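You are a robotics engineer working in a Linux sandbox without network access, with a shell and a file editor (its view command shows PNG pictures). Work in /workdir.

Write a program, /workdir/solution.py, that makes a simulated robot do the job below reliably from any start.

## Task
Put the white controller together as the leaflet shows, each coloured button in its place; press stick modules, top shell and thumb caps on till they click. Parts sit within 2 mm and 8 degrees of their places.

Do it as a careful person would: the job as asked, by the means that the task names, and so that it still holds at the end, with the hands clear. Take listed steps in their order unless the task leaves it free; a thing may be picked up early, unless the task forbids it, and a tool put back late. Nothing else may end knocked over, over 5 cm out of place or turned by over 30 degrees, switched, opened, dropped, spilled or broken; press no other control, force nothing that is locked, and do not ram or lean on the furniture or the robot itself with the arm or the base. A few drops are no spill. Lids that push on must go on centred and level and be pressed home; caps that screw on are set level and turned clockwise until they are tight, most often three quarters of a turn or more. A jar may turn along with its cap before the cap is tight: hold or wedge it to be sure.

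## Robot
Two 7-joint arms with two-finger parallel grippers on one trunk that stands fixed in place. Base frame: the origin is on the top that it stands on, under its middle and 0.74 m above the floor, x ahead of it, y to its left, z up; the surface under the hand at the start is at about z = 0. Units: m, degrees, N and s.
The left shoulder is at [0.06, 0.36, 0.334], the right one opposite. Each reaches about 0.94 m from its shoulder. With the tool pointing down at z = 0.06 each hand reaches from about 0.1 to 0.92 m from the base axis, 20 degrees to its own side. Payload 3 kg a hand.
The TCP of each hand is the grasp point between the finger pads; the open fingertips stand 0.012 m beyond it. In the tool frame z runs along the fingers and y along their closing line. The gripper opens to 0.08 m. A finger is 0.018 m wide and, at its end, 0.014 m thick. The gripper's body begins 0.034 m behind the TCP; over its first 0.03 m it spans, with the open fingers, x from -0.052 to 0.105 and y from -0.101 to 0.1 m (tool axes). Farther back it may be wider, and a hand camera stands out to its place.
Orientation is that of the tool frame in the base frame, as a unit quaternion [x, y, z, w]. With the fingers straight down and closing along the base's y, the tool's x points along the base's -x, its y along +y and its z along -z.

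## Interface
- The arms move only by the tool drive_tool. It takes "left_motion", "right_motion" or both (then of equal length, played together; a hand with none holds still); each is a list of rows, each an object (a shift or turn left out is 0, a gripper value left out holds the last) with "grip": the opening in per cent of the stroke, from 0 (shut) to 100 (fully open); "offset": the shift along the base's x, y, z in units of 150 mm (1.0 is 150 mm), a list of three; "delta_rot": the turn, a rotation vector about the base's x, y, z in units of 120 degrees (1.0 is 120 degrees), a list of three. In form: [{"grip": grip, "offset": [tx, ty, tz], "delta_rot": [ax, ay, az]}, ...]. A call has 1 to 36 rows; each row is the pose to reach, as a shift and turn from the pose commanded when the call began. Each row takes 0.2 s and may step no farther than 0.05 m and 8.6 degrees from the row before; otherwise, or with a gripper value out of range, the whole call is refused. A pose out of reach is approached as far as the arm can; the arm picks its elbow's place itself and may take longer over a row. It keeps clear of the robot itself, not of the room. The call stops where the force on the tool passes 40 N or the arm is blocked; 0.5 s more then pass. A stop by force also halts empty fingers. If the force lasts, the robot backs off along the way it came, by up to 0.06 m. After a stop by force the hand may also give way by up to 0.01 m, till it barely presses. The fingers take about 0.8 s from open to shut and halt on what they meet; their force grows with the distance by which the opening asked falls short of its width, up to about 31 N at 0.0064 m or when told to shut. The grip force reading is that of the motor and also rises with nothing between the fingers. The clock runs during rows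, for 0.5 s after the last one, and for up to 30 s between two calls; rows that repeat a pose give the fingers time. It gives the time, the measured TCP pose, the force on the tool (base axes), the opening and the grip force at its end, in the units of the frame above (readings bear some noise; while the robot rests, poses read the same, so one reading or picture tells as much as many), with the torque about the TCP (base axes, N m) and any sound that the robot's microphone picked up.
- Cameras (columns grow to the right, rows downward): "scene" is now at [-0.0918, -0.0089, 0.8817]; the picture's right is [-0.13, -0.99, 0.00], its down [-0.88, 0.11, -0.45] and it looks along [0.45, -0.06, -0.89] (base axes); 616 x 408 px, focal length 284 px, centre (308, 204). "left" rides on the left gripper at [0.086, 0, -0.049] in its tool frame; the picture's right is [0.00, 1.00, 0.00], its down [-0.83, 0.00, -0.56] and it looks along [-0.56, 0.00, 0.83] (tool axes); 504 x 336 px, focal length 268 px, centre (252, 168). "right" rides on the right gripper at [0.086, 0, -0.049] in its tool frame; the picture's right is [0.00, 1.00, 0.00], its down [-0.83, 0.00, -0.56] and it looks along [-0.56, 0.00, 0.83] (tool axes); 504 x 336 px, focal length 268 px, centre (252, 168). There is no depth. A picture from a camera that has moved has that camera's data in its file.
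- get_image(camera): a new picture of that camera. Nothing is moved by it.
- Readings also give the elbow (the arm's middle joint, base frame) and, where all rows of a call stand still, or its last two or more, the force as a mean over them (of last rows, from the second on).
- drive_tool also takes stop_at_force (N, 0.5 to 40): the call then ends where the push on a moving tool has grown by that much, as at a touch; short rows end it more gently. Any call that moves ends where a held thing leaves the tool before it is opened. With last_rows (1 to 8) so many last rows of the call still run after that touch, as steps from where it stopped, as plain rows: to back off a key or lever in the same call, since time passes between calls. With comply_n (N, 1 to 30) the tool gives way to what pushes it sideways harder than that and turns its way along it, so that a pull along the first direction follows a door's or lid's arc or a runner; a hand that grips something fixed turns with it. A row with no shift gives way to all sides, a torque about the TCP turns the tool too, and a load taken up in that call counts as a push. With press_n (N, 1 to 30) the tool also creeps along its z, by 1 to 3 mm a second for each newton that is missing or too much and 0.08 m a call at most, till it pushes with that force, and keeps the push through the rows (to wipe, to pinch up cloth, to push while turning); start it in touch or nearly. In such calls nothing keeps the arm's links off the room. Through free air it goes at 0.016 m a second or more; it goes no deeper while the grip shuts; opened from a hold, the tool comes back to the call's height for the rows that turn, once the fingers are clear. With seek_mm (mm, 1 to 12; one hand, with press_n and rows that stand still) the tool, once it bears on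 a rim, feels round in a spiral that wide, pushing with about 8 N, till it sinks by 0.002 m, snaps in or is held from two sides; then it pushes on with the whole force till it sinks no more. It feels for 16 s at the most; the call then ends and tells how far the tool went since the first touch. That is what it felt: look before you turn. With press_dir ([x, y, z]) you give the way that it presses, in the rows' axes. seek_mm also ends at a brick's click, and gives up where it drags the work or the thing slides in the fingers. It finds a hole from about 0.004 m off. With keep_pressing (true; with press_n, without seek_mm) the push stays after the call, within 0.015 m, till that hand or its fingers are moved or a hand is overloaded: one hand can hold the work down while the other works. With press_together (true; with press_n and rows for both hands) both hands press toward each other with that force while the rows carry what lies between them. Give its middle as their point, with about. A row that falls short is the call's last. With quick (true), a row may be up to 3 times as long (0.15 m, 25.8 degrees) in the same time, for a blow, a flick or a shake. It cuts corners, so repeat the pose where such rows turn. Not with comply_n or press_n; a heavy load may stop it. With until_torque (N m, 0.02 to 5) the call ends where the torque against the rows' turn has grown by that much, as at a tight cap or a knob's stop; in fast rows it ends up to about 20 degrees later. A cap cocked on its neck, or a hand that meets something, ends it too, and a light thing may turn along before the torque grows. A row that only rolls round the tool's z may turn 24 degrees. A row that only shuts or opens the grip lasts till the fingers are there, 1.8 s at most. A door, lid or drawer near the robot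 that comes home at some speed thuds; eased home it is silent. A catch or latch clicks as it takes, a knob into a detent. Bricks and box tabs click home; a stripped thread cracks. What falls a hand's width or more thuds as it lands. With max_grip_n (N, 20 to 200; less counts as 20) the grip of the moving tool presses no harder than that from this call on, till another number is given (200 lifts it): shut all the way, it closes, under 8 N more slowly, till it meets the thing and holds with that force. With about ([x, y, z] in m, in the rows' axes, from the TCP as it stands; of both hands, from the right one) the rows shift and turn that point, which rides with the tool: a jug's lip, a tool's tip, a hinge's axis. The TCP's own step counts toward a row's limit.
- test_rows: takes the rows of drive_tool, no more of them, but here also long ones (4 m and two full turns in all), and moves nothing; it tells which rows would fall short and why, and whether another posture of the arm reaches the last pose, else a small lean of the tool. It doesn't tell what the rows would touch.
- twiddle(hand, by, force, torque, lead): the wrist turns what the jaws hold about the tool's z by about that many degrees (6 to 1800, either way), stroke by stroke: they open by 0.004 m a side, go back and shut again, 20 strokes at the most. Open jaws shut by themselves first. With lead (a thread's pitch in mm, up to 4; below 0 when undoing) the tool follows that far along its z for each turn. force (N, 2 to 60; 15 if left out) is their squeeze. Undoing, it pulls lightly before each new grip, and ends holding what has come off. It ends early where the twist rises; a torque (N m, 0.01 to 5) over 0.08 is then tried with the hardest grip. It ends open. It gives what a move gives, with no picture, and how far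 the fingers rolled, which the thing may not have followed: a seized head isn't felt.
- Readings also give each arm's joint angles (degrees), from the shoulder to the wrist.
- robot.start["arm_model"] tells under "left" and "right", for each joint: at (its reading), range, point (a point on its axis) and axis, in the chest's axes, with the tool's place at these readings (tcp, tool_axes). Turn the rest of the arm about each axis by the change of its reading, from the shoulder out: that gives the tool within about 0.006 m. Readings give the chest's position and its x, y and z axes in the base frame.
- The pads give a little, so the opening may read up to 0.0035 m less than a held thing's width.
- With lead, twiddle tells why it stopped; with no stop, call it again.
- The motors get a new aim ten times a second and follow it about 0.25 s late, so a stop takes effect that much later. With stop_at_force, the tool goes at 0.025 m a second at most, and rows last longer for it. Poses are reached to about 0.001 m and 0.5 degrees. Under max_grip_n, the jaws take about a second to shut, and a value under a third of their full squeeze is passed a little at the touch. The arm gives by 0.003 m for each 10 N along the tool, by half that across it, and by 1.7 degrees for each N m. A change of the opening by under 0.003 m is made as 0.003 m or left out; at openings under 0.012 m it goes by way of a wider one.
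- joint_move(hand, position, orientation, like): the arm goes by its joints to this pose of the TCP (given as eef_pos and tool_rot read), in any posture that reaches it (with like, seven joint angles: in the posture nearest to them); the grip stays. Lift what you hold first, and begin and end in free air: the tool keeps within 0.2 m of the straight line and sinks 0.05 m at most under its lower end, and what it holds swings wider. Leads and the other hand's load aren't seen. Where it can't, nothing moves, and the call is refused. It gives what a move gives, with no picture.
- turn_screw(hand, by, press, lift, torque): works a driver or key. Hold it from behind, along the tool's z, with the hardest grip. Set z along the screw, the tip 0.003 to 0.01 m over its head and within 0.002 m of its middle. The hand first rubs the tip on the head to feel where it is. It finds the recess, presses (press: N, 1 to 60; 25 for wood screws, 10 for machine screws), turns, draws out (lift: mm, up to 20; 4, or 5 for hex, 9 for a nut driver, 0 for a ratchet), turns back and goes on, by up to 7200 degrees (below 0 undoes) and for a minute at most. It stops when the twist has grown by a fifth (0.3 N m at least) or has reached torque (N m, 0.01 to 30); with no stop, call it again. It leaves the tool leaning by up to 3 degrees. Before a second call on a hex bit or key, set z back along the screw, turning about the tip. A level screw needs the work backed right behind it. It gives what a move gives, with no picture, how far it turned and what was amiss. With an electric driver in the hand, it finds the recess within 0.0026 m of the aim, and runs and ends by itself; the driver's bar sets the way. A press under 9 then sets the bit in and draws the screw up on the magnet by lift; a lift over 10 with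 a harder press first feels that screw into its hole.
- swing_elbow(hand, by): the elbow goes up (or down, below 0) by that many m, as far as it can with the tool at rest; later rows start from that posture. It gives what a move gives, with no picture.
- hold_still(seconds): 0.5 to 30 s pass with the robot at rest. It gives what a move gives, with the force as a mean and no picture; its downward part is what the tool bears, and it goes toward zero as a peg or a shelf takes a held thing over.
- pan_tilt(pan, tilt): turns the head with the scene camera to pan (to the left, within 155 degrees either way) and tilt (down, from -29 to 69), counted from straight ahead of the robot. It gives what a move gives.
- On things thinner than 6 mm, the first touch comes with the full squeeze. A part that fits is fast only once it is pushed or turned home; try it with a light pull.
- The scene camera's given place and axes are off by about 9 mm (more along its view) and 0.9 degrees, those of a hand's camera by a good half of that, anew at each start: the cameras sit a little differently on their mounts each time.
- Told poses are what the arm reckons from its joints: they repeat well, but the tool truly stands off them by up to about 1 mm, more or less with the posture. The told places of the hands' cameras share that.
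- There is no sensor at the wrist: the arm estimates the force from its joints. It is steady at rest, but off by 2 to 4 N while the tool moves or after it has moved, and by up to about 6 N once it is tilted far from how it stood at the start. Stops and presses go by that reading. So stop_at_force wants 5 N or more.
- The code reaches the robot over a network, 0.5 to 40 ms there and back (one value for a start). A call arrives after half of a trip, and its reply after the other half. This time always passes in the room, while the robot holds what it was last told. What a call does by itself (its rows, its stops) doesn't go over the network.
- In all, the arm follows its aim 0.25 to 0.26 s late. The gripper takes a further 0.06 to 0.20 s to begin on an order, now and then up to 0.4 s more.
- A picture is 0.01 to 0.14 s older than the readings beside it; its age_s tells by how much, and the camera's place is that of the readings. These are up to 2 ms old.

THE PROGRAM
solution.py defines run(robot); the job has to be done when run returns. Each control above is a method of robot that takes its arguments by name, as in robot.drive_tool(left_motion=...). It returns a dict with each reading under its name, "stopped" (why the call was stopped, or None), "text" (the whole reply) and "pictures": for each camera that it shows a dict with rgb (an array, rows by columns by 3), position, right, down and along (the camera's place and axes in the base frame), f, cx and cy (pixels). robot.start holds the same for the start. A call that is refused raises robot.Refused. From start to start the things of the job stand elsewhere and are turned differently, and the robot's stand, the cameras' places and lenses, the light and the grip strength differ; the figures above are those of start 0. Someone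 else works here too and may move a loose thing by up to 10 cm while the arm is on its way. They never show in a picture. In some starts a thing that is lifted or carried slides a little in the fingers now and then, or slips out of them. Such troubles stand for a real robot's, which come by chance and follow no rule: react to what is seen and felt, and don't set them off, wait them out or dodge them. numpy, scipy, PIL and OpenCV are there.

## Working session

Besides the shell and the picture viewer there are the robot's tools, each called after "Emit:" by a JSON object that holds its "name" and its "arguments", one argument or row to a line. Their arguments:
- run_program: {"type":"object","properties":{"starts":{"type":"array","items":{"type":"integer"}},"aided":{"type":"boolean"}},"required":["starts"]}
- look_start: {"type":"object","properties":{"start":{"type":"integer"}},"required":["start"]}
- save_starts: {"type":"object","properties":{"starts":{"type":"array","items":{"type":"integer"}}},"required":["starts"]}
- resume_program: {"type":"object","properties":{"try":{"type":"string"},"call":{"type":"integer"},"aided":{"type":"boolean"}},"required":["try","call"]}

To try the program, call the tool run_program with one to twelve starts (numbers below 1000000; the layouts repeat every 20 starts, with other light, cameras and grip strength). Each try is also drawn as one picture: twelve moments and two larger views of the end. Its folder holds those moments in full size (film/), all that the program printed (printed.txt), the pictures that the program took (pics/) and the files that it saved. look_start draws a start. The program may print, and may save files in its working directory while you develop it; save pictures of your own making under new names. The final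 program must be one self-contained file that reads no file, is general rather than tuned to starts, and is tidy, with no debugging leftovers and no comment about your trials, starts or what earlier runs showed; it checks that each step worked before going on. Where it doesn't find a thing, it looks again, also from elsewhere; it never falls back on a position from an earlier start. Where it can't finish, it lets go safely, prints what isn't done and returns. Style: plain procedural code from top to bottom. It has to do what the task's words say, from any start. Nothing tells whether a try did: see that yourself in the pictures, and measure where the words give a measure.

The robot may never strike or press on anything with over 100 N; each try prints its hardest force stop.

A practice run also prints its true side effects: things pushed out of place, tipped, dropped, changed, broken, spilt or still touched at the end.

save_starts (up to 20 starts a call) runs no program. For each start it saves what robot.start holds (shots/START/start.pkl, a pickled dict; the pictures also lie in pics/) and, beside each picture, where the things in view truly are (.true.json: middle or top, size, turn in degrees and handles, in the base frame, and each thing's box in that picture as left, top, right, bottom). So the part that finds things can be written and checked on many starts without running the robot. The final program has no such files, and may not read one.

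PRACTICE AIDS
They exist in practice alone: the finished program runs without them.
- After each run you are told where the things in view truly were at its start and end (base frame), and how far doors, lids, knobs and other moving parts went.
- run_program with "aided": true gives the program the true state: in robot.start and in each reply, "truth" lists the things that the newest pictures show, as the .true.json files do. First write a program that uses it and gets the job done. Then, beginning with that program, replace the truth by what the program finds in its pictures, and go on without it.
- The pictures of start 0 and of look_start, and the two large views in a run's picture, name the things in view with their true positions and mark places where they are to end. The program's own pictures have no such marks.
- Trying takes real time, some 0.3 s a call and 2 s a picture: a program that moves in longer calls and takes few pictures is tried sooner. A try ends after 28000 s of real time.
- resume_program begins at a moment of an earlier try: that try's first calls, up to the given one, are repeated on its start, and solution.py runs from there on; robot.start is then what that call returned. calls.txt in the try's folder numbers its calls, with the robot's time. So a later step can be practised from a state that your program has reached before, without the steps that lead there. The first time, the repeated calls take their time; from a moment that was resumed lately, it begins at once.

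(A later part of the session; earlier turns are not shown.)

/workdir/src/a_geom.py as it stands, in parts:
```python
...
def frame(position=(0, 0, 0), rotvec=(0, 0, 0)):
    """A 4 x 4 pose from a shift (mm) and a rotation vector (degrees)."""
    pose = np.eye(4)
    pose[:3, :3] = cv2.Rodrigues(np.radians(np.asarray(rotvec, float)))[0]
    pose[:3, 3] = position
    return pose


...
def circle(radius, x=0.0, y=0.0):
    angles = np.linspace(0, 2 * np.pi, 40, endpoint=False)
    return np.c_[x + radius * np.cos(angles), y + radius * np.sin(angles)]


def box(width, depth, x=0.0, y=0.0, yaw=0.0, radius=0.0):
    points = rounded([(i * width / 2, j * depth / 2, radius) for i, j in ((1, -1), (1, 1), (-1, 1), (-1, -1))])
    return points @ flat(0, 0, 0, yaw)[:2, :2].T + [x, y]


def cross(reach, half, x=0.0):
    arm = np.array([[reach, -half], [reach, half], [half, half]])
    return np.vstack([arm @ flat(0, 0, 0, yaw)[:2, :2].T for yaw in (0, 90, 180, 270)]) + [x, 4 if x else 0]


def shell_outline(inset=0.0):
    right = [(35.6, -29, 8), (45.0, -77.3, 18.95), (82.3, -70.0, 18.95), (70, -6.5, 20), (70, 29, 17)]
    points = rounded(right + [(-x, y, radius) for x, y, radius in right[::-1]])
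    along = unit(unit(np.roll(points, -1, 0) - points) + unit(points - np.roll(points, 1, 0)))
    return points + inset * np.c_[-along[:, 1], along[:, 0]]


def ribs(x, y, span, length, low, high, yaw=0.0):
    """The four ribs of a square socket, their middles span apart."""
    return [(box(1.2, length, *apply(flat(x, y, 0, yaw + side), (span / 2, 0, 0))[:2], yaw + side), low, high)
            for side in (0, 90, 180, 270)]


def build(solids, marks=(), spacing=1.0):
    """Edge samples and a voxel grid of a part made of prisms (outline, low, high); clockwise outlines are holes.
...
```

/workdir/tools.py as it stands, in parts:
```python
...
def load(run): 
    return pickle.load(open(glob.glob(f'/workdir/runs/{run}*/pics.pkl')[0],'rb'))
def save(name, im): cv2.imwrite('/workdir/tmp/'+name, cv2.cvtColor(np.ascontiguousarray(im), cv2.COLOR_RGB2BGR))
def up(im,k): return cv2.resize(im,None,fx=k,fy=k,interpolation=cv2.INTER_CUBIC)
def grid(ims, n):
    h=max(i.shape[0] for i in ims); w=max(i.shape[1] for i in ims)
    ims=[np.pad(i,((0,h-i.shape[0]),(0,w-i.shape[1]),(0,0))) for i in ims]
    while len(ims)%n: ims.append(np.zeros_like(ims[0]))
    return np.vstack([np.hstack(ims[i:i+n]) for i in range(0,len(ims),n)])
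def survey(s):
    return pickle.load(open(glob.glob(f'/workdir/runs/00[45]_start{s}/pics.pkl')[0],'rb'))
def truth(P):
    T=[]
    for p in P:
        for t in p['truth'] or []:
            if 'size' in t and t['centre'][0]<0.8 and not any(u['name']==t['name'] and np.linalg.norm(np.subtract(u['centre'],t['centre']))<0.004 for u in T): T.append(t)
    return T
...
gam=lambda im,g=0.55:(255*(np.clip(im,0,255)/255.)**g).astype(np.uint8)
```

```bash
cd /workdir && ls && cat src/0_head.py src/a_geom.py src/b_models.py src/c_fit.py
```

```text
ba.py
cal0.npy
dev.py
lib0.py
lib1.py
m1.py
pics
runs
shots
solution.py
src
start0
sweep.py
tmp
tools.py
from types import SimpleNamespace

import cv2
import numpy as np
from numpy.linalg import inv, norm
from scipy import ndimage
from scipy.spatial.transform import Rotation

VOXEL = 0.4
EDGE_WEIGHT = 1.0
state = SimpleNamespace(mount={'left': np.eye(4), 'right': np.eye(4), 'scene': np.eye(4)})
# ---------------------------------------------------------------- geometry

def frame(position=(0, 0, 0), rotvec=(0, 0, 0)):
    """A 4 x 4 pose from a shift (mm) and a rotation vector (degrees)."""
    pose = np.eye(4)
    pose[:3, :3] = cv2.Rodrigues(np.radians(np.asarray(rotvec, float)))[0]
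    pose[:3, 3] = position
    return pose


def flat(x, y, z=0.0, yaw=0.0):
    return frame((x, y, z), (0, 0, yaw))


def apply(pose, points):
    return np.asarray(points, float) @ pose[:3, :3].T + pose[:3, 3]


def rotvec_of(pose):
    return Rotation.from_matrix(pose[:3, :3]).as_rotvec(degrees=True)


def yaw_of(pose):
    return np.degrees(np.arctan2(pose[1, 0] - pose[0, 1], pose[0, 0] + pose[1, 1]))


def tilt_of(pose):
    return np.degrees(np.arccos(np.clip(pose[2, 2], -1, 1)))


def heading(vector):
    return np.degrees(np.arctan2(vector[1], vector[0]))


def wrap(angle, period=360.0):
    return (angle + period / 2) % period - period / 2


def unit(vectors):
    return vectors / np.maximum(norm(vectors, axis=-1, keepdims=True), 1e-9)


def nudged(pose, change, pivot=(0, 0, 0)):
    """The pose shifted by change[:3] and turned by change[3:6] about one of its own points, in the outer axes."""
    centre = apply(pose, pivot)
    return frame(centre + change[:3], change[3:6]) @ frame(-centre) @ pose


# ---------------------------------------------------------------- shapes of the parts

def rounded(corners):
    """The outline through corners (x, y, radius), listed anticlockwise."""
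    corners = np.array(corners, float)
    points = []
    for before, (x, y, radius), after in zip(np.roll(corners, 1, 0), corners, np.roll(corners, -1, 0)):
        into, out = unit(np.array([x, y]) - before[:2]), unit(after[:2] - [x, y])
        bend = wrap(heading(out) - heading(into))
        inward = np.sign(bend) * np.array([-into[1], into[0]])
        centre = [x, y] - into * radius * np.tan(np.radians(abs(bend)) / 2) + inward * radius
        for share in np.linspace(0, 1, int(abs(bend) / 10) + 2 if radius else 1):
            angle = np.radians(heading(-inward) + share * bend)
            points.append(centre + radius * np.array([np.cos(angle), np.sin(angle)]))
    points = np.array(points)
    return points[norm(points - np.roll(points, 1, 0), axis=1) > 0.02]


def circle(radius, x=0.0, y=0.0):
    angles = np.linspace(0, 2 * np.pi, 40, endpoint=False)
    return np.c_[x + radius * np.cos(angles), y + radius * np.sin(angles)]


def box(width, depth, x=0.0, y=0.0, yaw=0.0, radius=0.0):
    points = rounded([(i * width / 2, j * depth / 2, radius) for i, j in ((1, -1), (1, 1), (-1, 1), (-1, -1))])
    return points @ flat(0, 0, 0, yaw)[:2, :2].T + [x, y]


def cross(reach, half, x=0.0):
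    arm = np.array([[reach, -half], [reach, half], [half, half]])
    return np.vstack([arm @ flat(0, 0, 0, yaw)[:2, :2].T for yaw in (0, 90, 180, 270)]) + [x, 4 if x else 0]


def shell_outline(inset=0.0):
    right = [(35.6, -29, 8), (45.0, -77.3, 18.95), (82.3, -70.0, 18.95), (70, -6.5, 20), (70, 29, 17)]
    points = rounded(right + [(-x, y, radius) for x, y, radius in right[::-1]])
    along = unit(unit(np.roll(points, -1, 0) - points) + unit(points - np.roll(points, 1, 0)))
    return points + inset * np.c_[-along[:, 1], along[:, 0]]


def ribs(x, y, span, length, low, high, yaw=0.0):
    """The four ribs of a square socket, their middles span apart."""
    return [(box(1.2, length, *apply(flat(x, y, 0, yaw + side), (span / 2, 0, 0))[:2], yaw + side), low, high)
            for side in (0, 90, 180, 270)]


def build(solids, marks=(), spacing=1.0):
    """Edge samples and a voxel grid of a part made of prisms (outline, low, high); clockwise outlines are holes.
    Marks are printed loops (points, face normal)."""
    rows = []

    def sample(start, end, first, second, sharp, group, phase=0.0):
        length = norm(end - start)
        for s in np.arange(phase % spacing, length, spacing):
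            rows.append(np.r_[start + (end - start) * s / length, (end - start) / length, first, second, sharp, group])
        return phase - length

    for index, (outline, low, high) in enumerate(solids):
        ends = np.roll(outline, -1, 0)
        sides = unit(np.c_[ends[:, 1] - outline[:, 1], outline[:, 0] - ends[:, 0], np.zeros(len(outline))])
        for z, up in ((low, -1), (high, 1)):
            phase = spacing / 2
            for start, end, side in zip(outline, ends, sides):
                phase = sample(np.r_[start, z], np.r_[end, z], side, (0, 0, up), True, 3 * index + (up > 0), phase)
        for corner, side, before in zip(outline, sides, np.roll(sides, 1, 0)):
            if high - low > 2.5:
                sample(np.r_[corner, low], np.r_[corner, high - 0.5], side, before, side @ before < 0.8, 3 * index + 2, 0.9)
    for index, (loop, normal) in enumerate(marks):
        for start, end in zip(loop, np.roll(loop, -1, 0)):
            sample(start, end, normal, normal, True, 3 * (len(solids) + index), spacing / 2)
    rows = np.array(rows)
    corner = rows[:, :3].min(0) - 1
    grid = np.zeros(((rows[:, :3].max(0) + 1 - corner) / VOXEL).astype(int)[::-1], np.uint8)
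    for outline, low, high in solids:
        filled = cv2.contourArea(outline.astype(np.float32), True) > 0
        pixels = np.round((outline - corner[:2]) / VOXEL * 16).astype(np.int32)
        for layer in grid[int(round((low - corner[2]) / VOXEL)):int(round((high - corner[2]) / VOXEL)) + 1]:
            cv2.fillPoly(layer, [pixels], int(filled), shift=4)
    return SimpleNamespace(points=rows[:, :3], tangents=rows[:, 3:6], first=rows[:, 6:9], second=rows[:, 9:12],
                           sharp=rows[:, 12] > 0, group=rows[:, 13].astype(int), corner=corner,
                           grid=ndimage.binary_erosion(grid), middle=(rows[:, :3].min(0) + rows[:, :3].max(0)) / 2)
def make_shapes():
    shapes = {}
    lower = [(shell_outline(), 0, 11.3), (shell_outline(2.4)[::-1], 2.2, 11.3)]
    for x in (-58, 58):
        lower += [(circle(12.5, x, -48), 2.2, 7.3), (circle(10.6, x, -48)[::-1], 2.2, 7.3)]
    lower += [(circle(3.2, x, y), 2.2, 12.8) for x, y in ((-54, 8), (54, 8), (-31, -18), (31, -18), (-30, 20), (24, 20))]
    lower += [(circle(1.4, x, 20), 12.8, 18) for x in (-30, 24)]
    lower += [(box(32, 1.4, 0, y), 2.2, 5.2) for y in (-19.3, 13.3)] + [(box(1.4, 21, x, -3), 2.2, 5.2) for x in (-24.3, 24.3)]
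    lower += [(box(14, 2, 0, -25.6), 8, 15.3)] + [(box(12, 2, x, 25.6), 8, 15.3) for x in (-44, 44)] + [(box(2, 12, x, 3), 8, 15.3) for x in (-66.6, 66.6)]
    shapes['lower shell'] = build(lower, spacing=2.0)
    top = [(shell_outline(), 0, 17), (cross(12.9, 4.8, -42)[::-1], 15, 17)] + [(circle(8, x, -13)[::-1], 15, 17) for x in (-15, 15)]
    top += [(circle(5.65, x, y)[::-1], 15, 17) for x, y in ((29.5, 4), (54.5, 4), (42, 16.5), (42, -8.5))]
    shapes['top shell'] = build(top, spacing=2.0)
    board = [(box(126, 46, radius=10), 0, 2.4)] + [(circle(2.1, x, 20)[::-1], 0, 2.4) for x in (-30, 24)]
    board += ribs(-42, 4, 24.6, 15, 2.4, 4.9) + ribs(-15, -13, 18.4, 11, 2.4, 4.4) + ribs(15, -13, 18.4, 11, 2.4, 4.4) + ribs(42, 4, 35.4, 14, 2.4, 4.9, 45)
    board += [(box(11, 11, -3, 11), 2.4, 3.0), (box(9, 6, -3, 20), 2.4, 3.4)]
    shapes['board'] = build(board, spacing=1.5)
    shapes['battery'] = build([(box(46, 30, radius=0.5), 0, 8)])
    weight = circle(8.8)
    shapes['motor'] = build([(circle(10), 0, 18), (weight[weight[:, 0] > -1.5], 19, 23.5)])
    shapes['module'] = build([(box(16, 16), 0, 12), (circle(3.7), 12, 15.5), (circle(2.2), 15.5, 22.5)], spacing=0.7)
    shapes['direction pad'] = build([(box(22, 22, radius=1), 0, 3), (cross(12, 4), 3, 18.5)])
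    pad = [(box(33, 33, yaw=45, radius=7), 0, 2)]
    for x, y in ((12.5, 0), (0, 12.5), (-12.5, 0), (0, -12.5)):
        pad += [(circle(7.2, x, y), 2, 6.5), (circle(5.4, x, y)[::-1], 2, 6.5)]
    shapes['button pad'] = build(pad)
    shapes['button'] = build([(circle(4.8), 0, 16), (circle(3.8), 16, 17)], spacing=0.7)
    shapes['cap'] = build([(circle(5.5), 0, 10), (circle(9.5), 10, 14)], spacing=0.7)
    return shapes
# ---------------------------------------------------------------- fitting shapes to pictures

def project(view, points):
    """Pixels of points given in the camera's frame."""
    return points[..., :2] / np.maximum(points[..., 2:], 1.0) * view.focal + view.centre


def camera_of(view):
    return view.told @ state.mount[view.camera]


def lookup(image, pixels, border=cv2.BORDER_REPLICATE):
    pixels = np.asarray(pixels, np.float32)
    if pixels.ndim == 2:
        return lookup(image, pixels[:, None], border)[:, 0]
    return cv2.remap(image, pixels, None, cv2.INTER_LINEAR, borderMode=border)


def hidden(shape, points, eye, reach=24.0):
    """Which of the points the shape hides from the eye; all in the shape's frame."""
    steps = np.r_[np.arange(0.8, 5, 0.6), np.arange(5, reach, 1.0)]
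    rays = points[:, None] + unit(eye - points)[:, None] * steps[:, None]
    cells = np.clip(np.round((rays - shape.corner) / VOXEL).astype(int), 0, np.array(shape.grid.shape[::-1]) - 1)
    return shape.grid[cells[..., 2], cells[..., 1], cells[..., 0]].any(1)


def visible_edges(shape, to_camera, view, blockers=()):
    """Indices, pixels and picture normals of the edge samples in sight; blockers are (shape, pose in the camera)."""
    eye = inv(to_camera)[:3, 3]
    rays = eye - shape.points
    first, second = (shape.first * rays).sum(1) > 0, (shape.second * rays).sum(1) > 0
    index = np.flatnonzero((first != second) | (shape.sharp & first))
    index = index[~hidden(shape, shape.points[index], eye)]
    for other, pose in blockers:
        index = index[~hidden(other, apply(inv(pose) @ to_camera, shape.points[index]), inv(pose)[:3, 3], 45.0)]
    if not len(index):
        return index, np.zeros((0, 2)), np.zeros((0, 2))
    points = apply(to_camera, shape.points[index])
    pixels = project(view, points)
    along = project(view, points + 0.5 * shape.tangents[index] @ to_camera[:3, :3].T) - pixels
    keep = (lookup(view.free, pixels, cv2.BORDER_CONSTANT) > 0.99) & (points[:, 2] > 20)
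    keep &= norm(along, axis=1) > 0.15 * view.focal / points[:, 2]
    return index[keep], pixels[keep], unit(along[keep])[:, ::-1] * [1, -1]


def find_edges(view, pixels, normals, reach):
    """For each pixel, how far along its normal the likeliest edge lies, and how clear it is (0 to 1)."""
    steps = np.arange(-reach - 1, reach + 1.01, 0.5)
    spots = pixels[:, None] + normals[:, None] * steps[:, None]
    along = normals[:, None, ::-1] * [1, -1]
    profile = sum(lookup(view.tones, spots + shift * along) for shift in (-1, 0, 1)) / 3
    slope = norm(profile[:, 2:] - profile[:, :-2], axis=2)
    before, here, after = slope[:, :-2], slope[:, 1:-1], slope[:, 2:]
    steps = steps[2:-2]
    clear = here ** 2 / (here ** 2 + view.noise ** 2) * ((here >= before) & (here > after))
    best = np.argmax(clear * np.sqrt(here) * np.exp(-(steps / reach) ** 2 * 1.5), 1)
    pick = np.arange(len(pixels)), best
    fraction = (before[pick] - after[pick]) / np.minimum(before[pick] - 2 * here[pick] + after[pick], -1e-6) / 4
    return steps[best] + np.clip(fraction, -0.25, 0.25), clear[pick]


def fit_edges(shape, views, placed, spread, reaches=(5, 3, 2, 2, 1.5), blockers=None, start=None):
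    """The parameters that lay the shape's edges on those in the views, the share of edges matched, and the
    parameters' uncertainty. placed(parameters, view) is the shape's pose in that camera; spread is the prior."""
    spread = np.asarray(spread, float)
    values = np.zeros(len(spread)) if start is None else np.array(start, float)
    loose = np.flatnonzero(spread > 0)
    for reach in reaches:
        slopes, offsets, clears = [], [], []
        for view in views:
            pose = placed(values, view)
            index, pixels, normals = visible_edges(shape, pose, view, blockers(view) if blockers else ())
            if len(index) < 5:
                continue
            offset, clear = find_edges(view, pixels, normals, reach)
            moved = [project(view, apply(placed(values + 0.01 * np.eye(len(spread))[k], view), shape.points[index]))
                     for k in loose]
            slopes.append(np.stack([((m - pixels) * normals).sum(1) / 0.01 for m in moved], 1))
            offsets.append(offset)
            clears.append(clear)
        if not slopes:
            return values, 0.0, spread
        slopes, offsets, clears = np.vstack(slopes), np.concatenate(offsets), np.concatenate(clears)
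        step = np.zeros(len(loose))
        for scale in (1.0, 0.6, 0.4, 0.3):
            weights = clears / (1 + ((offsets - slopes @ step) / (scale * reach)) ** 2) ** 2 * EDGE_WEIGHT
            normal = slopes.T @ (slopes * weights[:, None]) + np.diag(spread[loose] ** -2)
            step = np.linalg.solve(normal, slopes.T @ (weights * offsets) - values[loose] / spread[loose] ** 2)
        values[loose] += step
    doubt = np.zeros(len(spread))
    doubt[loose] = np.sqrt(np.diag(inv(normal)))
    return values, float(np.mean(clears * np.exp(-((offsets - slopes @ step) / 0.9) ** 2))), doubt


def fit_pose(shape, views, pose, spread, reaches=(5, 3, 2, 2, 1.5), others=()):
    """The pose refined within the spread (three shifts, three turns, base axes), and the share of edges matched."""
    def placed(values, view):
        return inv(camera_of(view)) @ nudged(pose, values, shape.middle)

    def blockers(view):
        return [(other, inv(camera_of(view)) @ where) for other, where in others]

    values, match, _ = fit_edges(shape, views, placed, spread, reaches, blockers)
    return nudged(pose, values, shape.middle), match
```

```bash
cd /workdir && cat tools.py dev.py lib1.py m1.py
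```

```text
import pickle, cv2, numpy as np, glob, json
def load(run): 
    return pickle.load(open(glob.glob(f'/workdir/runs/{run}*/pics.pkl')[0],'rb'))
def save(name, im): cv2.imwrite('/workdir/tmp/'+name, cv2.cvtColor(np.ascontiguousarray(im), cv2.COLOR_RGB2BGR))
def up(im,k): return cv2.resize(im,None,fx=k,fy=k,interpolation=cv2.INTER_CUBIC)
def grid(ims, n):
    h=max(i.shape[0] for i in ims); w=max(i.shape[1] for i in ims)
    ims=[np.pad(i,((0,h-i.shape[0]),(0,w-i.shape[1]),(0,0))) for i in ims]
    while len(ims)%n: ims.append(np.zeros_like(ims[0]))
    return np.vstack([np.hstack(ims[i:i+n]) for i in range(0,len(ims),n)])
def survey(s):
    return pickle.load(open(glob.glob(f'/workdir/runs/00[45]_start{s}/pics.pkl')[0],'rb'))
def truth(P):
    T=[]
    for p in P:
        for t in p['truth'] or []:
            if 'size' in t and t['centre'][0]<0.8 and not any(u['name']==t['name'] and np.linalg.norm(np.subtract(u['centre'],t['centre']))<0.004 for u in T): T.append(t)
    return T
from scipy.spatial.transform import Rotation as Rot
def campose(p, cal=None):
    C=np.array(p['position'],float); R=np.array([p['right'],p['down'],p['along']],float).T
    u,_,v=np.linalg.svd(R); R=u@v
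    if cal is not None:
        C=C+R@cal[:3]; R=R@Rot.from_rotvec(cal[3:6]).as_matrix()
    return C,R
def proj(p, X, cal=None):
    C,R=campose(p,cal); q=(np.asarray(X)-C)@R
    f=p['f']; xy=q[...,:2]/q[...,2:]
    if cal is not None and len(cal)>6:
        f=f*(1+cal[6]); xy=xy*(1+cal[7]*(xy**2).sum(-1,keepdims=True))
    return xy*f+[p['cx']-.5,p['cy']-.5]
def back(p, uv, z, cal=None):
    C,R=campose(p,cal); uv=np.asarray(uv,float)
    d=np.concatenate([(uv-[p['cx']-.5,p['cy']-.5])/p['f'],np.ones(uv.shape[:-1]+(1,))],-1)@R.T
    return C+d*((z-C[2])/d[...,2])[...,None]
def ortho(p, c, yaw, z, w, h, res, cal=None, img=None):
    """part frame: u right, v up; yaw = direction of u"""
    a=np.radians(yaw); U=np.array([np.cos(a),np.sin(a),0]); V=np.array([-np.sin(a),np.cos(a),0])
    us=(np.arange(int(round(w/res)))+.5)*res-w/2; vs=h/2-(np.arange(int(round(h/res)))+.5)*res
    X=np.array([c[0],c[1],z])+us[None,:,None]*U+vs[:,None,None]*V
    m=proj(p,X,cal).astype(np.float32)
    return cv2.remap(p['rgb'] if img is None else img,m[...,0],m[...,1],cv2.INTER_CUBIC)
def ruler(im, w, h, step=0.01):
    im=np.ascontiguousarray(im); H,W=im.shape[:2]; res=w/W
    for k in range(-int(w/2/step),int(w/2/step)+1):
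        x=int(round(W/2+k*step/res-.5)); cv2.line(im,(x,0),(x,8),(255,0,0),1); cv2.putText(im,str(int(round(k*step*1000))),(x-8,20),0,0.4,(255,0,0),1)
        for j in range(-int(h/2/step),int(h/2/step)+1):
            y=int(round(H/2-j*step/res-.5)); cv2.drawMarker(im,(x,y),(255,0,0),cv2.MARKER_CROSS,5,1)
    for j in range(-int(h/2/step),int(h/2/step)+1):
        y=int(round(H/2-j*step/res-.5)); cv2.putText(im,str(int(round(j*step*1000))),(2,y+4),0,0.4,(255,0,0),1)
    return im
gam=lambda im,g=0.55:(255*(np.clip(im,0,255)/255.)**g).astype(np.uint8)
import glob
for _f in sorted(glob.glob('/workdir/src/[0a-c]_*.py')): exec(compile(open(_f).read(),_f,'exec'))
from tools import load, save, up, grid, survey, truth, gam
np.set_printoptions(precision=2,suppress=True,linewidth=200)
def mkview(p,camera='right'):
    told=np.eye(4); told[:3,:3]=Rotation.from_matrix(np.array([p['right'],p['down'],p['along']]).T).as_matrix(); told[:3,3]=np.array(p['position'])*1000
    rgb=p['rgb']; tones=cv2.GaussianBlur(np.sqrt(rgb.astype(np.float32)+4),(0,0),0.7)
    free=np.zeros(rgb.shape[:2],np.float32); free[2:-2,2:-2]=1
    if camera!='scene': free[240:,:160]=0; free[240:,340:]=0
    d=norm(tones[1:-1,2:]-tones[1:-1,:-2],axis=2)/2
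    return SimpleNamespace(camera=camera,told=told,focal=p['f'],centre=np.array([p['cx']-.5,p['cy']-.5]),rgb=rgb,tones=tones,free=free,noise=2.5*np.median(d)+0.03)
def overlay(view,items,k=4,g=0.6,crop=None,pad=15):
    im=up(gam(view.rgb,g),k).copy(); allp=[]
    for shape,pose in items:
        i,px,n=visible_edges(shape,inv(camera_of(view))@pose,view); allp.append(px)
        for u,v in px: cv2.circle(im,(int(round((u+.5)*k-.5)),int(round((v+.5)*k-.5))),1,(255,0,0),-1)
    px=np.vstack(allp)
    if len(px)==0: return im[:10,:10]
    lo=np.maximum(px.min(0)-pad,0).astype(int)*k; hi=(px.max(0)+pad).astype(int)*k
    if crop: c=px.mean(0).astype(int); lo=np.maximum(c-crop//2,0)*k; hi=lo+crop*k
    return np.ascontiguousarray(im[lo[1]:hi[1],lo[0]:hi[0]][::-1,::-1])
def residuals(shape,views,poses,names=None,reach=2.5):
    """per edge group: best dx,dy,dz,dr"""
    data={}
    for v,pose in zip(views,poses):
        T=inv(camera_of(v))@pose; i,px,n=visible_edges(shape,T,v)
        if len(i)<5: continue
        o,c=find_edges(v,px,n,reach); out=unit((shape.first[i]+shape.second[i])*[1,1,0])
        J=np.stack([((project(v,apply(T,shape.points[i]+0.01*d))-px)*n).sum(1)/0.01 for d in (np.eye(3)[0],np.eye(3)[1],np.eye(3)[2],out)],1)
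        for g in np.unique(shape.group[i]):
            m=shape.group[i]==g; data.setdefault(g,[]).append(np.c_[J[m],o[m],c[m]])
    for g in sorted(data):
        D=np.vstack(data[g]); J,o,c=D[:,:4],D[:,4],D[:,5]; x=np.zeros(4)
        if len(D)<15: continue
        for s in (2,1,.6,.5,.5,.5):
            w=c/(1+((o-J@x)/s)**2)**2; x=np.linalg.solve(J.T@(J*w[:,None])+np.eye(4)*2,J.T@(w*o))
        print(g//3,['bot','top','side'][g%3],len(D),'dx,dy,dz,dr',x,'q %.2f'%w.mean())
import numpy as np, pickle
from types import SimpleNamespace
from scipy.spatial.transform import Rotation as Rot
DOWN = np.diag([-1., 1, -1])
SIDE = {'left': 1, 'right': -1}
st = SimpleNamespace(pics=[])
def init(robot):
    st.r = robot; st.last = robot.start
    st.aim = {h: pose(h) for h in SIDE}
def pose(h):
    return np.array(st.last[h+'_eef_pos'],float), Rot.from_quat(st.last[h+'_tool_rot']).as_matrix()
def turn(v): return Rot.from_rotvec(v, degrees=True).as_matrix()
def rot(yaw=0, pitch=0):
    return turn([0,0,yaw]) @ turn([0,-pitch,0]) @ DOWN
def wrist_middle(h, p):
    return np.degrees(np.arctan2(p[1]-0.36*SIDE[h], p[0]-0.06)) - 45*SIDE[h]
def wrap(a, period=360): return (a+period/2) % period - period/2
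def split(h, p, R):
    z = R[:,2]; ax = np.cross([0,0,-1.], z); s = np.linalg.norm(ax)
    lean = ax/max(s,1e-12)*np.degrees(np.arctan2(s,-z[2]))
    M = turn(lean).T @ R @ DOWN
    mid = wrist_middle(h,p)
    return lean, mid + wrap(np.degrees(np.arctan2(M[1,0],M[0,0]))-mid)
def goto(h, p, R, grip=None, step=0.045, dwell=0, **kw):
    p0,R0 = st.aim[h]; p=np.array(p,float)
    l0,y0 = split(h,p0,R0); l1,y1 = split(h,p,R)
    n = int(max(1,np.ceil(np.linalg.norm(p-p0)/step), np.ceil(np.hypot(np.linalg.norm(l1-l0),y1-y0)/7.8)))
    way=[(p0+(p-p0)*t, turn(l0+(l1-l0)*t)@turn([0,0,y0+(y1-y0)*t])@DOWN) for t in np.arange(1,n+1)/n]
    way+= way[-1:]*dwell
    for k in range(0,len(way),22):
        p0,R0=st.aim[h]; rows=[]
        for q,Q in way[k:k+22]:
            r={'offset':list((q-p0)/0.15),'delta_rot':list(Rot.from_matrix(Q@R0.T).as_rotvec(degrees=True)/120)}
            if grip is not None: r['grip']=grip
            rows.append(r)
        st.last = st.r.drive_tool(**{h+'_motion':rows}, **kw)
        st.aim[h]=(q,Q)
        if st.last['stopped']:
            print('stopped',st.last['stopped']); st.aim[h]=pose(h); break
    return st.last
def err(h):
    p,R=pose(h); return ((p-st.aim[h][0])*1000).round(1), Rot.from_matrix(R@st.aim[h][1].T).as_rotvec(degrees=True).round(2)
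def snap(cam, name):
    o = st.r.get_image(camera=cam)
    d = dict(o['pictures'][cam]); d['name']=name; d['truth']=o.get('truth'); d['cam']=cam
    d['read']={k:v for k,v in st.last.items() if k not in ('pictures','truth')}
    if cam!='scene': d['tcp']=pose(cam)
    st.pics.append(d)
    return d
def dump(): pickle.dump(st.pics, open('pics.pkl','wb'))
CP=np.array([0.086,0,-0.049]); CA=np.array([-0.5621,0,0.827])
def view(h, target, yaw, pitch, dist, name, grip=None, zmin=0.052):
    R=rot(yaw,pitch); p=np.array(target)-R@(CP+CA*dist)
    if p[2]<zmin: p=p-R@CA*(zmin-p[2])/abs((R@CA)[2])
    goto(h,p,R,grip=grip,dwell=3); print(name,err(h),st.last[h+'_joint angles'])
    return snap(h,name)
from dev import *
import time
t=time.time(); S=make_shapes(); print(time.time()-t)
cal=np.load('cal0.npy'); state.mount['right']=frame(cal[:3]*1000,np.degrees(cal[3:6]))
A=load('008')
for n,name,pose in (('shell','lower shell',flat(337.3,31.9,7.2,-90)),('top','top shell',flat(419,212,7.2,-90)),('board','board',flat(270.7,228.5,7.3,129))):
    V=[mkview(p) for p in A if p['name']==n]
    t=time.time(); pose,m=fit_pose(S[name],V,pose,[5,5,3,2,2,5]); print(name,pose[:3,3],rotvec_of(pose),m,time.time()-t)
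    poses=[fit_pose(S[name],[v],pose,[.5,.5,.2,0,0,.2],(2,1.5))[0] for v in V]
    print(np.array([p[:3,3]-pose[:3,3] for p in poses]).T)
    residuals(S[name],V,poses)
```

```bash
cd /workdir && python -c "
from tools import *
P=survey(0)
print([ (p['name']) for p in P])
save('a.png',grid([up(P[1]['rgb'],2),up(P[2]['rgb'][::-1,::-1],2)],1))
for t in truth(P): print(t)
A=load('008'); print([p['name'] for p in A])
"; ls runs | head -80
```

```text
['start', 'sc', 'leaf', 'ov', 'ov', 'ov', 'ov', 'ov', 'ov', 'ov', 'ov', 'ov', 'ov', 'ov']
{'name': 'rumble motor', 'centre': [0.468, 0.047, 0.019], 'size': [0.02, 0.02, 0.024], 'yaw': 63.0, 'tilt': 0, 'foot_top_z': [0.007, 0.031]}
{'name': 'rumble motor', 'centre': [0.399, -0.095, 0.019], 'size': [0.02, 0.02, 0.024], 'yaw': -167.0, 'tilt': 0, 'foot_top_z': [0.007, 0.031]}
{'name': 'controller battery', 'centre': [0.454, -0.05, 0.011], 'size': [0.046, 0.03, 0.008], 'yaw': -166.0, 'tilt': 0, 'foot_top_z': [0.007, 0.015]}
{'name': 'controller board', 'centre': [0.272, 0.227, 0.011], 'size': [0.126, 0.046, 0.007], 'yaw': 129.0, 'tilt': 0, 'foot_top_z': [0.007, 0.014]}
{'name': 'button pad', 'centre': [0.482, -0.224, 0.009], 'size': [0.04, 0.04, 0.006], 'yaw': -94.0, 'tilt': 16, 'foot_top_z': [-0.001, 0.018]}
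{'name': 'direction pad', 'centre': [0.196, -0.236, 0.009], 'size': [0.024, 0.024, 0.018], 'yaw': -86.0, 'tilt': 0, 'foot_top_z': [0.0, 0.019]}
{'name': 'stick module', 'centre': [0.3, -0.138, 0.015], 'size': [0.016, 0.016, 0.022], 'yaw': -66.0, 'tilt': 90, 'foot_top_z': [0.007, 0.023]}
{'name': 'top shell', 'centre': [0.398, 0.21, 0.016], 'size': [0.158, 0.103, 0.019], 'yaw': -90.0, 'tilt': 0, 'foot_top_z': [0.007, 0.026]}
{'name': 'controller leaflet', 'centre': [0.614, 0.052, 0.133], 'size': [0.42, 0.193, 0.265], 'yaw': -87.0, 'tilt': 0, 'foot_top_z': [0.0, 0.265]}
{'name': 'work tray', 'centre': [0.345, 0.03, 0.008], 'size': [0.54, 0.26, 0.015], 'yaw': -90.0, 'tilt': 0, 'foot_top_z': [0.0, 0.015]}
{'name': 'lower shell', 'centre': [0.316, 0.03, 0.017], 'size': [0.158, 0.103, 0.02], 'yaw': -90.0, 'tilt': 0, 'foot_top_z': [0.007, 0.027]}
{'name': 'orange button', 'centre': [0.456, -0.118, 0.016], 'size': [0.01, 0.01, 0.017], 'yaw': -125.0, 'tilt': 0, 'foot_top_z': [0.007, 0.024]}
{'name': 'yellow button', 'centre': [0.397, 0.1, 0.016], 'size': [0.01, 0.01, 0.017], 'yaw': -143.0, 'tilt': 0, 'foot_top_z': [0.007, 0.024]}
{'name': 'purple button', 'centre': [0.388, 0.034, 0.016], 'size': [0.01, 0.01, 0.017], 'yaw': 165.0, 'tilt': 0, 'foot_top_z': [0.007, 0.024]}
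{'name': 'teal button', 'centre': [0.403, 0.069, 0.016], 'size': [0.01, 0.01, 0.017], 'yaw': -32.0, 'tilt': 0, 'foot_top_z': [0.007, 0.024]}
{'name': 'thumb cap', 'centre': [0.31, 0.135, 0.014], 'size': [0.019, 0.019, 0.014], 'yaw': 81.0, 'tilt': 0, 'foot_top_z': [0.007, 0.021]}
{'name': 'stick module', 'centre': [0.323, -0.181, 0.015], 'size': [0.016, 0.016, 0.022], 'yaw': -135.0, 'tilt': 90, 'foot_top_z': [0.007, 0.023]}
{'name': 'thumb cap', 'centre': [0.257, -0.15, 0.014], 'size': [0.019, 0.019, 0.014], 'yaw': -90.0, 'tilt': 0, 'foot_top_z': [0.007, 0.021]}
['shell', 'shell', 'shell', 'shell', 'shell', 'shell', 'shell', 'shell', 'shell', 'shell', 'shell', 'shell', 'shell', 'shell', 'shell', 'shell', 'top', 'top', 'top', 'top', 'top', 'top', 'top', 'top', 'top', 'board', 'board', 'board', 'board', 'board', 'board', 'board', 'board', 'board', 'board', 'board', 'motor', 'motor', 'motor', 'motor', 'bat', 'bat', 'but', 'but', 'mod', 'mod', 'mod', 'mod', 'mod', 'cap', 'cap', 'cap', 'dpad', 'dpad', 'dpad', 'dpad', 'pad', 'pad', 'pad', 'leaf', 'leaf', 'leaf', 'leaf', 'leaf', 'leaf']
002_start1
003_start0
004_start0
004_start1
004_start2
004_start3
004_start4
004_start5
004_start6
004_start7
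004_start8
004_start9
005_start10
005_start11
005_start12
005_start13
005_start14
005_start15
005_start16
005_start17
005_start18
005_start19
006_start0
007_start0
008_start0
```

View /workdir/tmp/a.png

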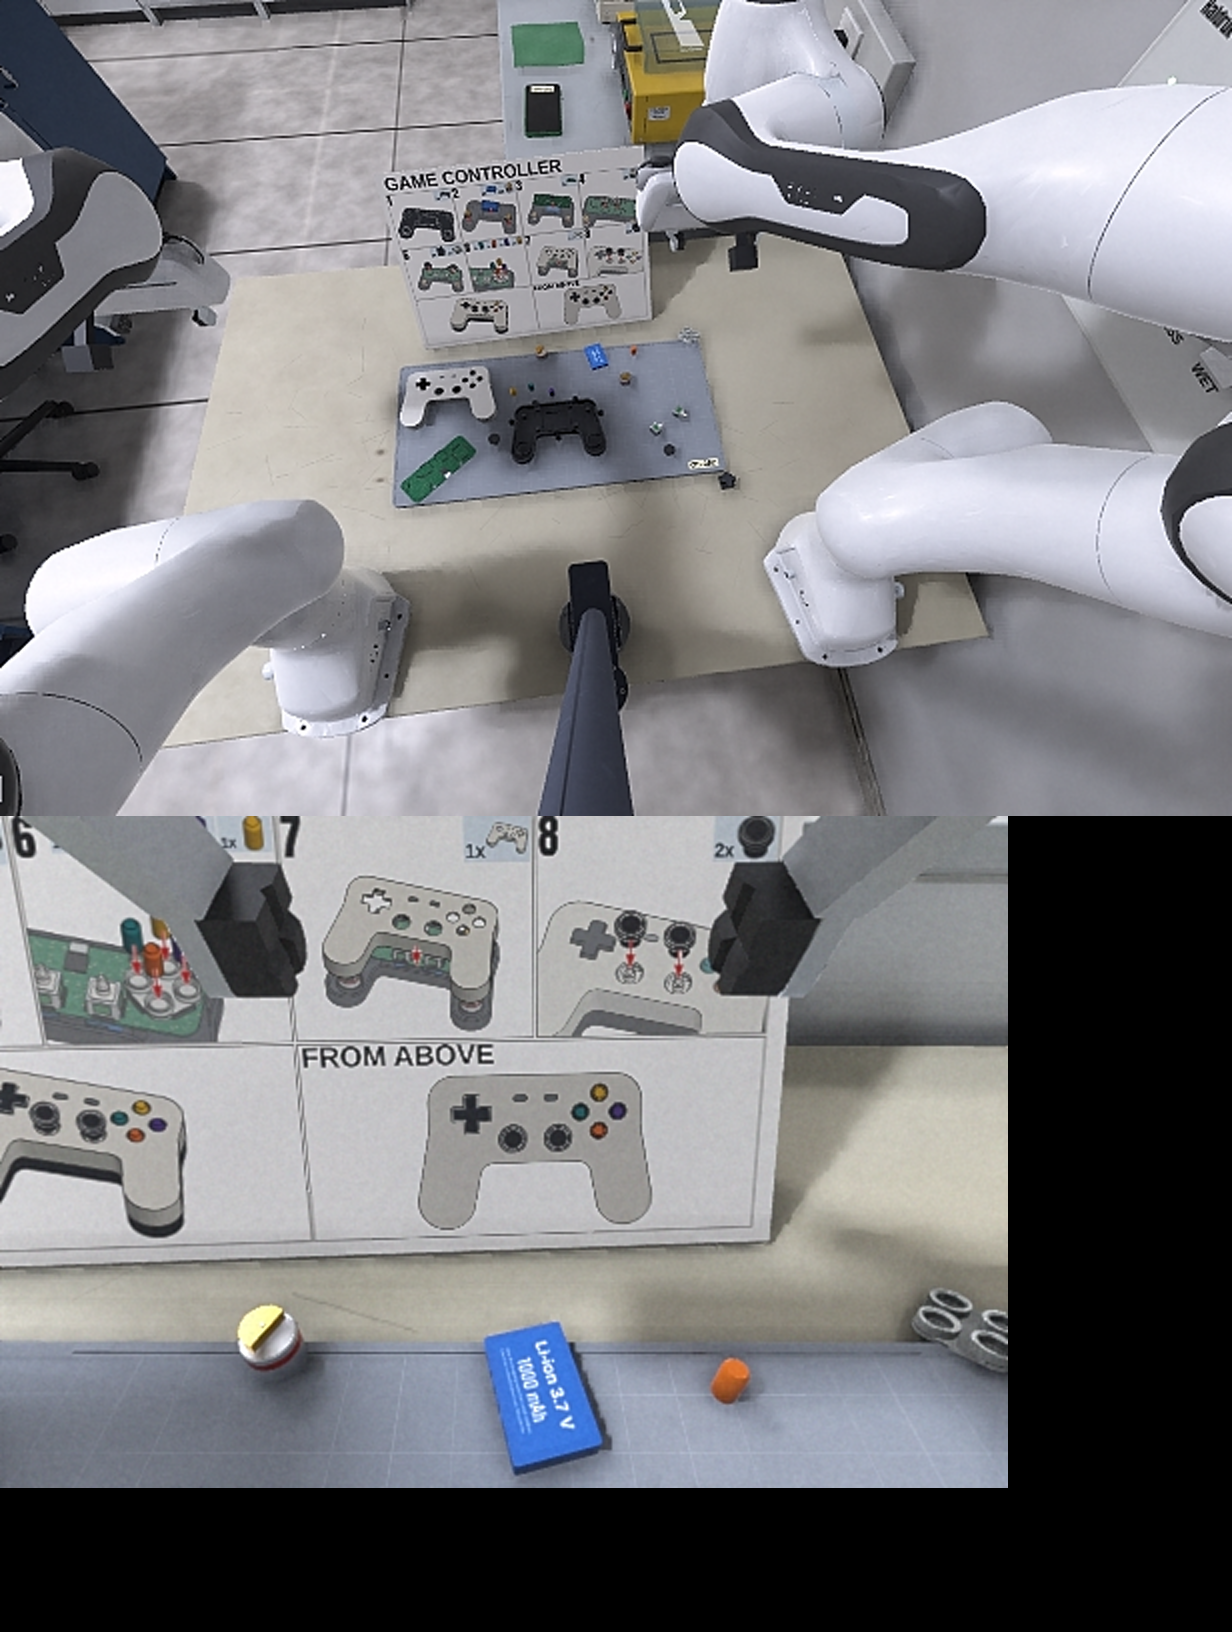

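```bash
cd /workdir && cat > src/b_models.py <<'EOF'
def make_shapes():
    shapes = {}
    lower = [(shell_outline(), -1.4, 11.3), (shell_outline(2.4)[::-1], 1.6, 11.3)]
    for x in (-58.5, 58.5):
        lower += [(circle(12.6, x, -48), 1.6, 7.2), (circle(10.5, x, -48)[::-1], 1.6, 7.2)]
    lower += [(circle(3.3, x, y), 1.6, 12.4) for x, y in ((-54, 9), (54, 9), (-31.8, -18), (31.8, -18))]
    lower += [(circle(3.9, x, 20), 1.6, 12.4) for x in (-30, 24)] + [(circle(1.5, x, 20), 12.4, 18) for x in (-30, 24)]
    lower += [(box(32, 1.4, 0, y), 1.6, 4.9) for y in (-19.3, 13.3)] + [(box(1.4, 21, x, -3), 1.6, 4.9) for x in (-24.6, 24.6)]
    lower += [(box(14, 2, 0, -25.3), 8, 15.3)] + [(box(12, 2, x, 25.2), 8, 15.3) for x in (-44, 44)] + [(box(2, 12, x, 3), 8, 15.3) for x in (-66.1, 66.1)]
    shapes['lower shell'] = build(lower, spacing=2.0)
    top = [(shell_outline(), -1.3, 17), (cross(12.8, 4.7, -42)[::-1], 14.4, 17)] + [(circle(7.9, x, -13)[::-1], 14.4, 17) for x in (-15, 15)]
    top += [(circle(5.5, x, y)[::-1], 14.4, 17) for x, y in ((29.5, 4), (54.5, 4), (42, 16.5), (42, -8.5))]
    shapes['top shell'] = build(top, spacing=2.0)
    board = [(box(126, 46, radius=10), 0, 2.4)] + [(circle(2.1, x, 20)[::-1], 0, 2.4) for x in (-30, 24)]
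    board += ribs(-42, 4, 24.6, 15, 2.4, 4.9) + ribs(-15, -13, 18.7, 11, 2.4, 4.4) + ribs(15, -13, 18.7, 11, 2.4, 4.4) + ribs(42, 4, 35.7, 14, 2.4, 4.9, 45)
    board += [(box(11, 11, -3, 11), 2.4, 3.0), (box(9, 6, -3, 20), 2.4, 3.4)]
    shapes['board'] = build(board, spacing=1.5)
    shapes['battery'] = build([(box(46, 30, radius=0.5), 0, 8)])
    weight = circle(8.8)
    shapes['motor'] = build([(circle(10), 0, 18), (weight[weight[:, 0] > -1.5], 19, 23.5)])
    shapes['module'] = build([(box(16, 16), 0, 12), (circle(3.7), 12, 15.5), (circle(2.2), 15.5, 22.5)], spacing=0.7)
    shapes['direction pad'] = build([(box(22, 22, radius=1), 0, 3), (cross(12, 4), 3, 18.5)])
    pad = [(box(33, 33, yaw=45, radius=7), 0, 2)]
    for x, y in ((12.5, 0), (0, 12.5), (-12.5, 0), (0, -12.5)):
        pad += [(circle(7.2, x, y), 2, 6.5), (circle(5.4, x, y)[::-1], 2, 6.5)]
    shapes['button pad'] = build(pad)
    shapes['button'] = build([(circle(4.8), 0, 16), (circle(3.8), 16, 17)], spacing=0.7)
    shapes['cap'] = build([(circle(5.5), 0, 10), (circle(9.5), 10, 14)], spacing=0.7)
    return shapes
EOF
sed -i 's/box(1.2, length/box(1.5, length/' src/a_geom.py
cat > m2.py <<'EOF'
from dev import *
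S=make_shapes()
cal=np.load('cal0.npy'); state.mount['right']=frame(cal[:3]*1000,np.degrees(cal[3:6]))
A=load('008')
ims=[]
for n in ('motor','bat','but','mod','cap','dpad'):
    for p in A:
        if p['name']==n:
            im=gam(p['rgb'],0.6)[168-60:168+60,252-60:252+60][::-1,::-1]
            ims.append(up(im,2))
save('a.png',grid(ims,5))
EOF
python m2.py
```

```text
(no output)
```

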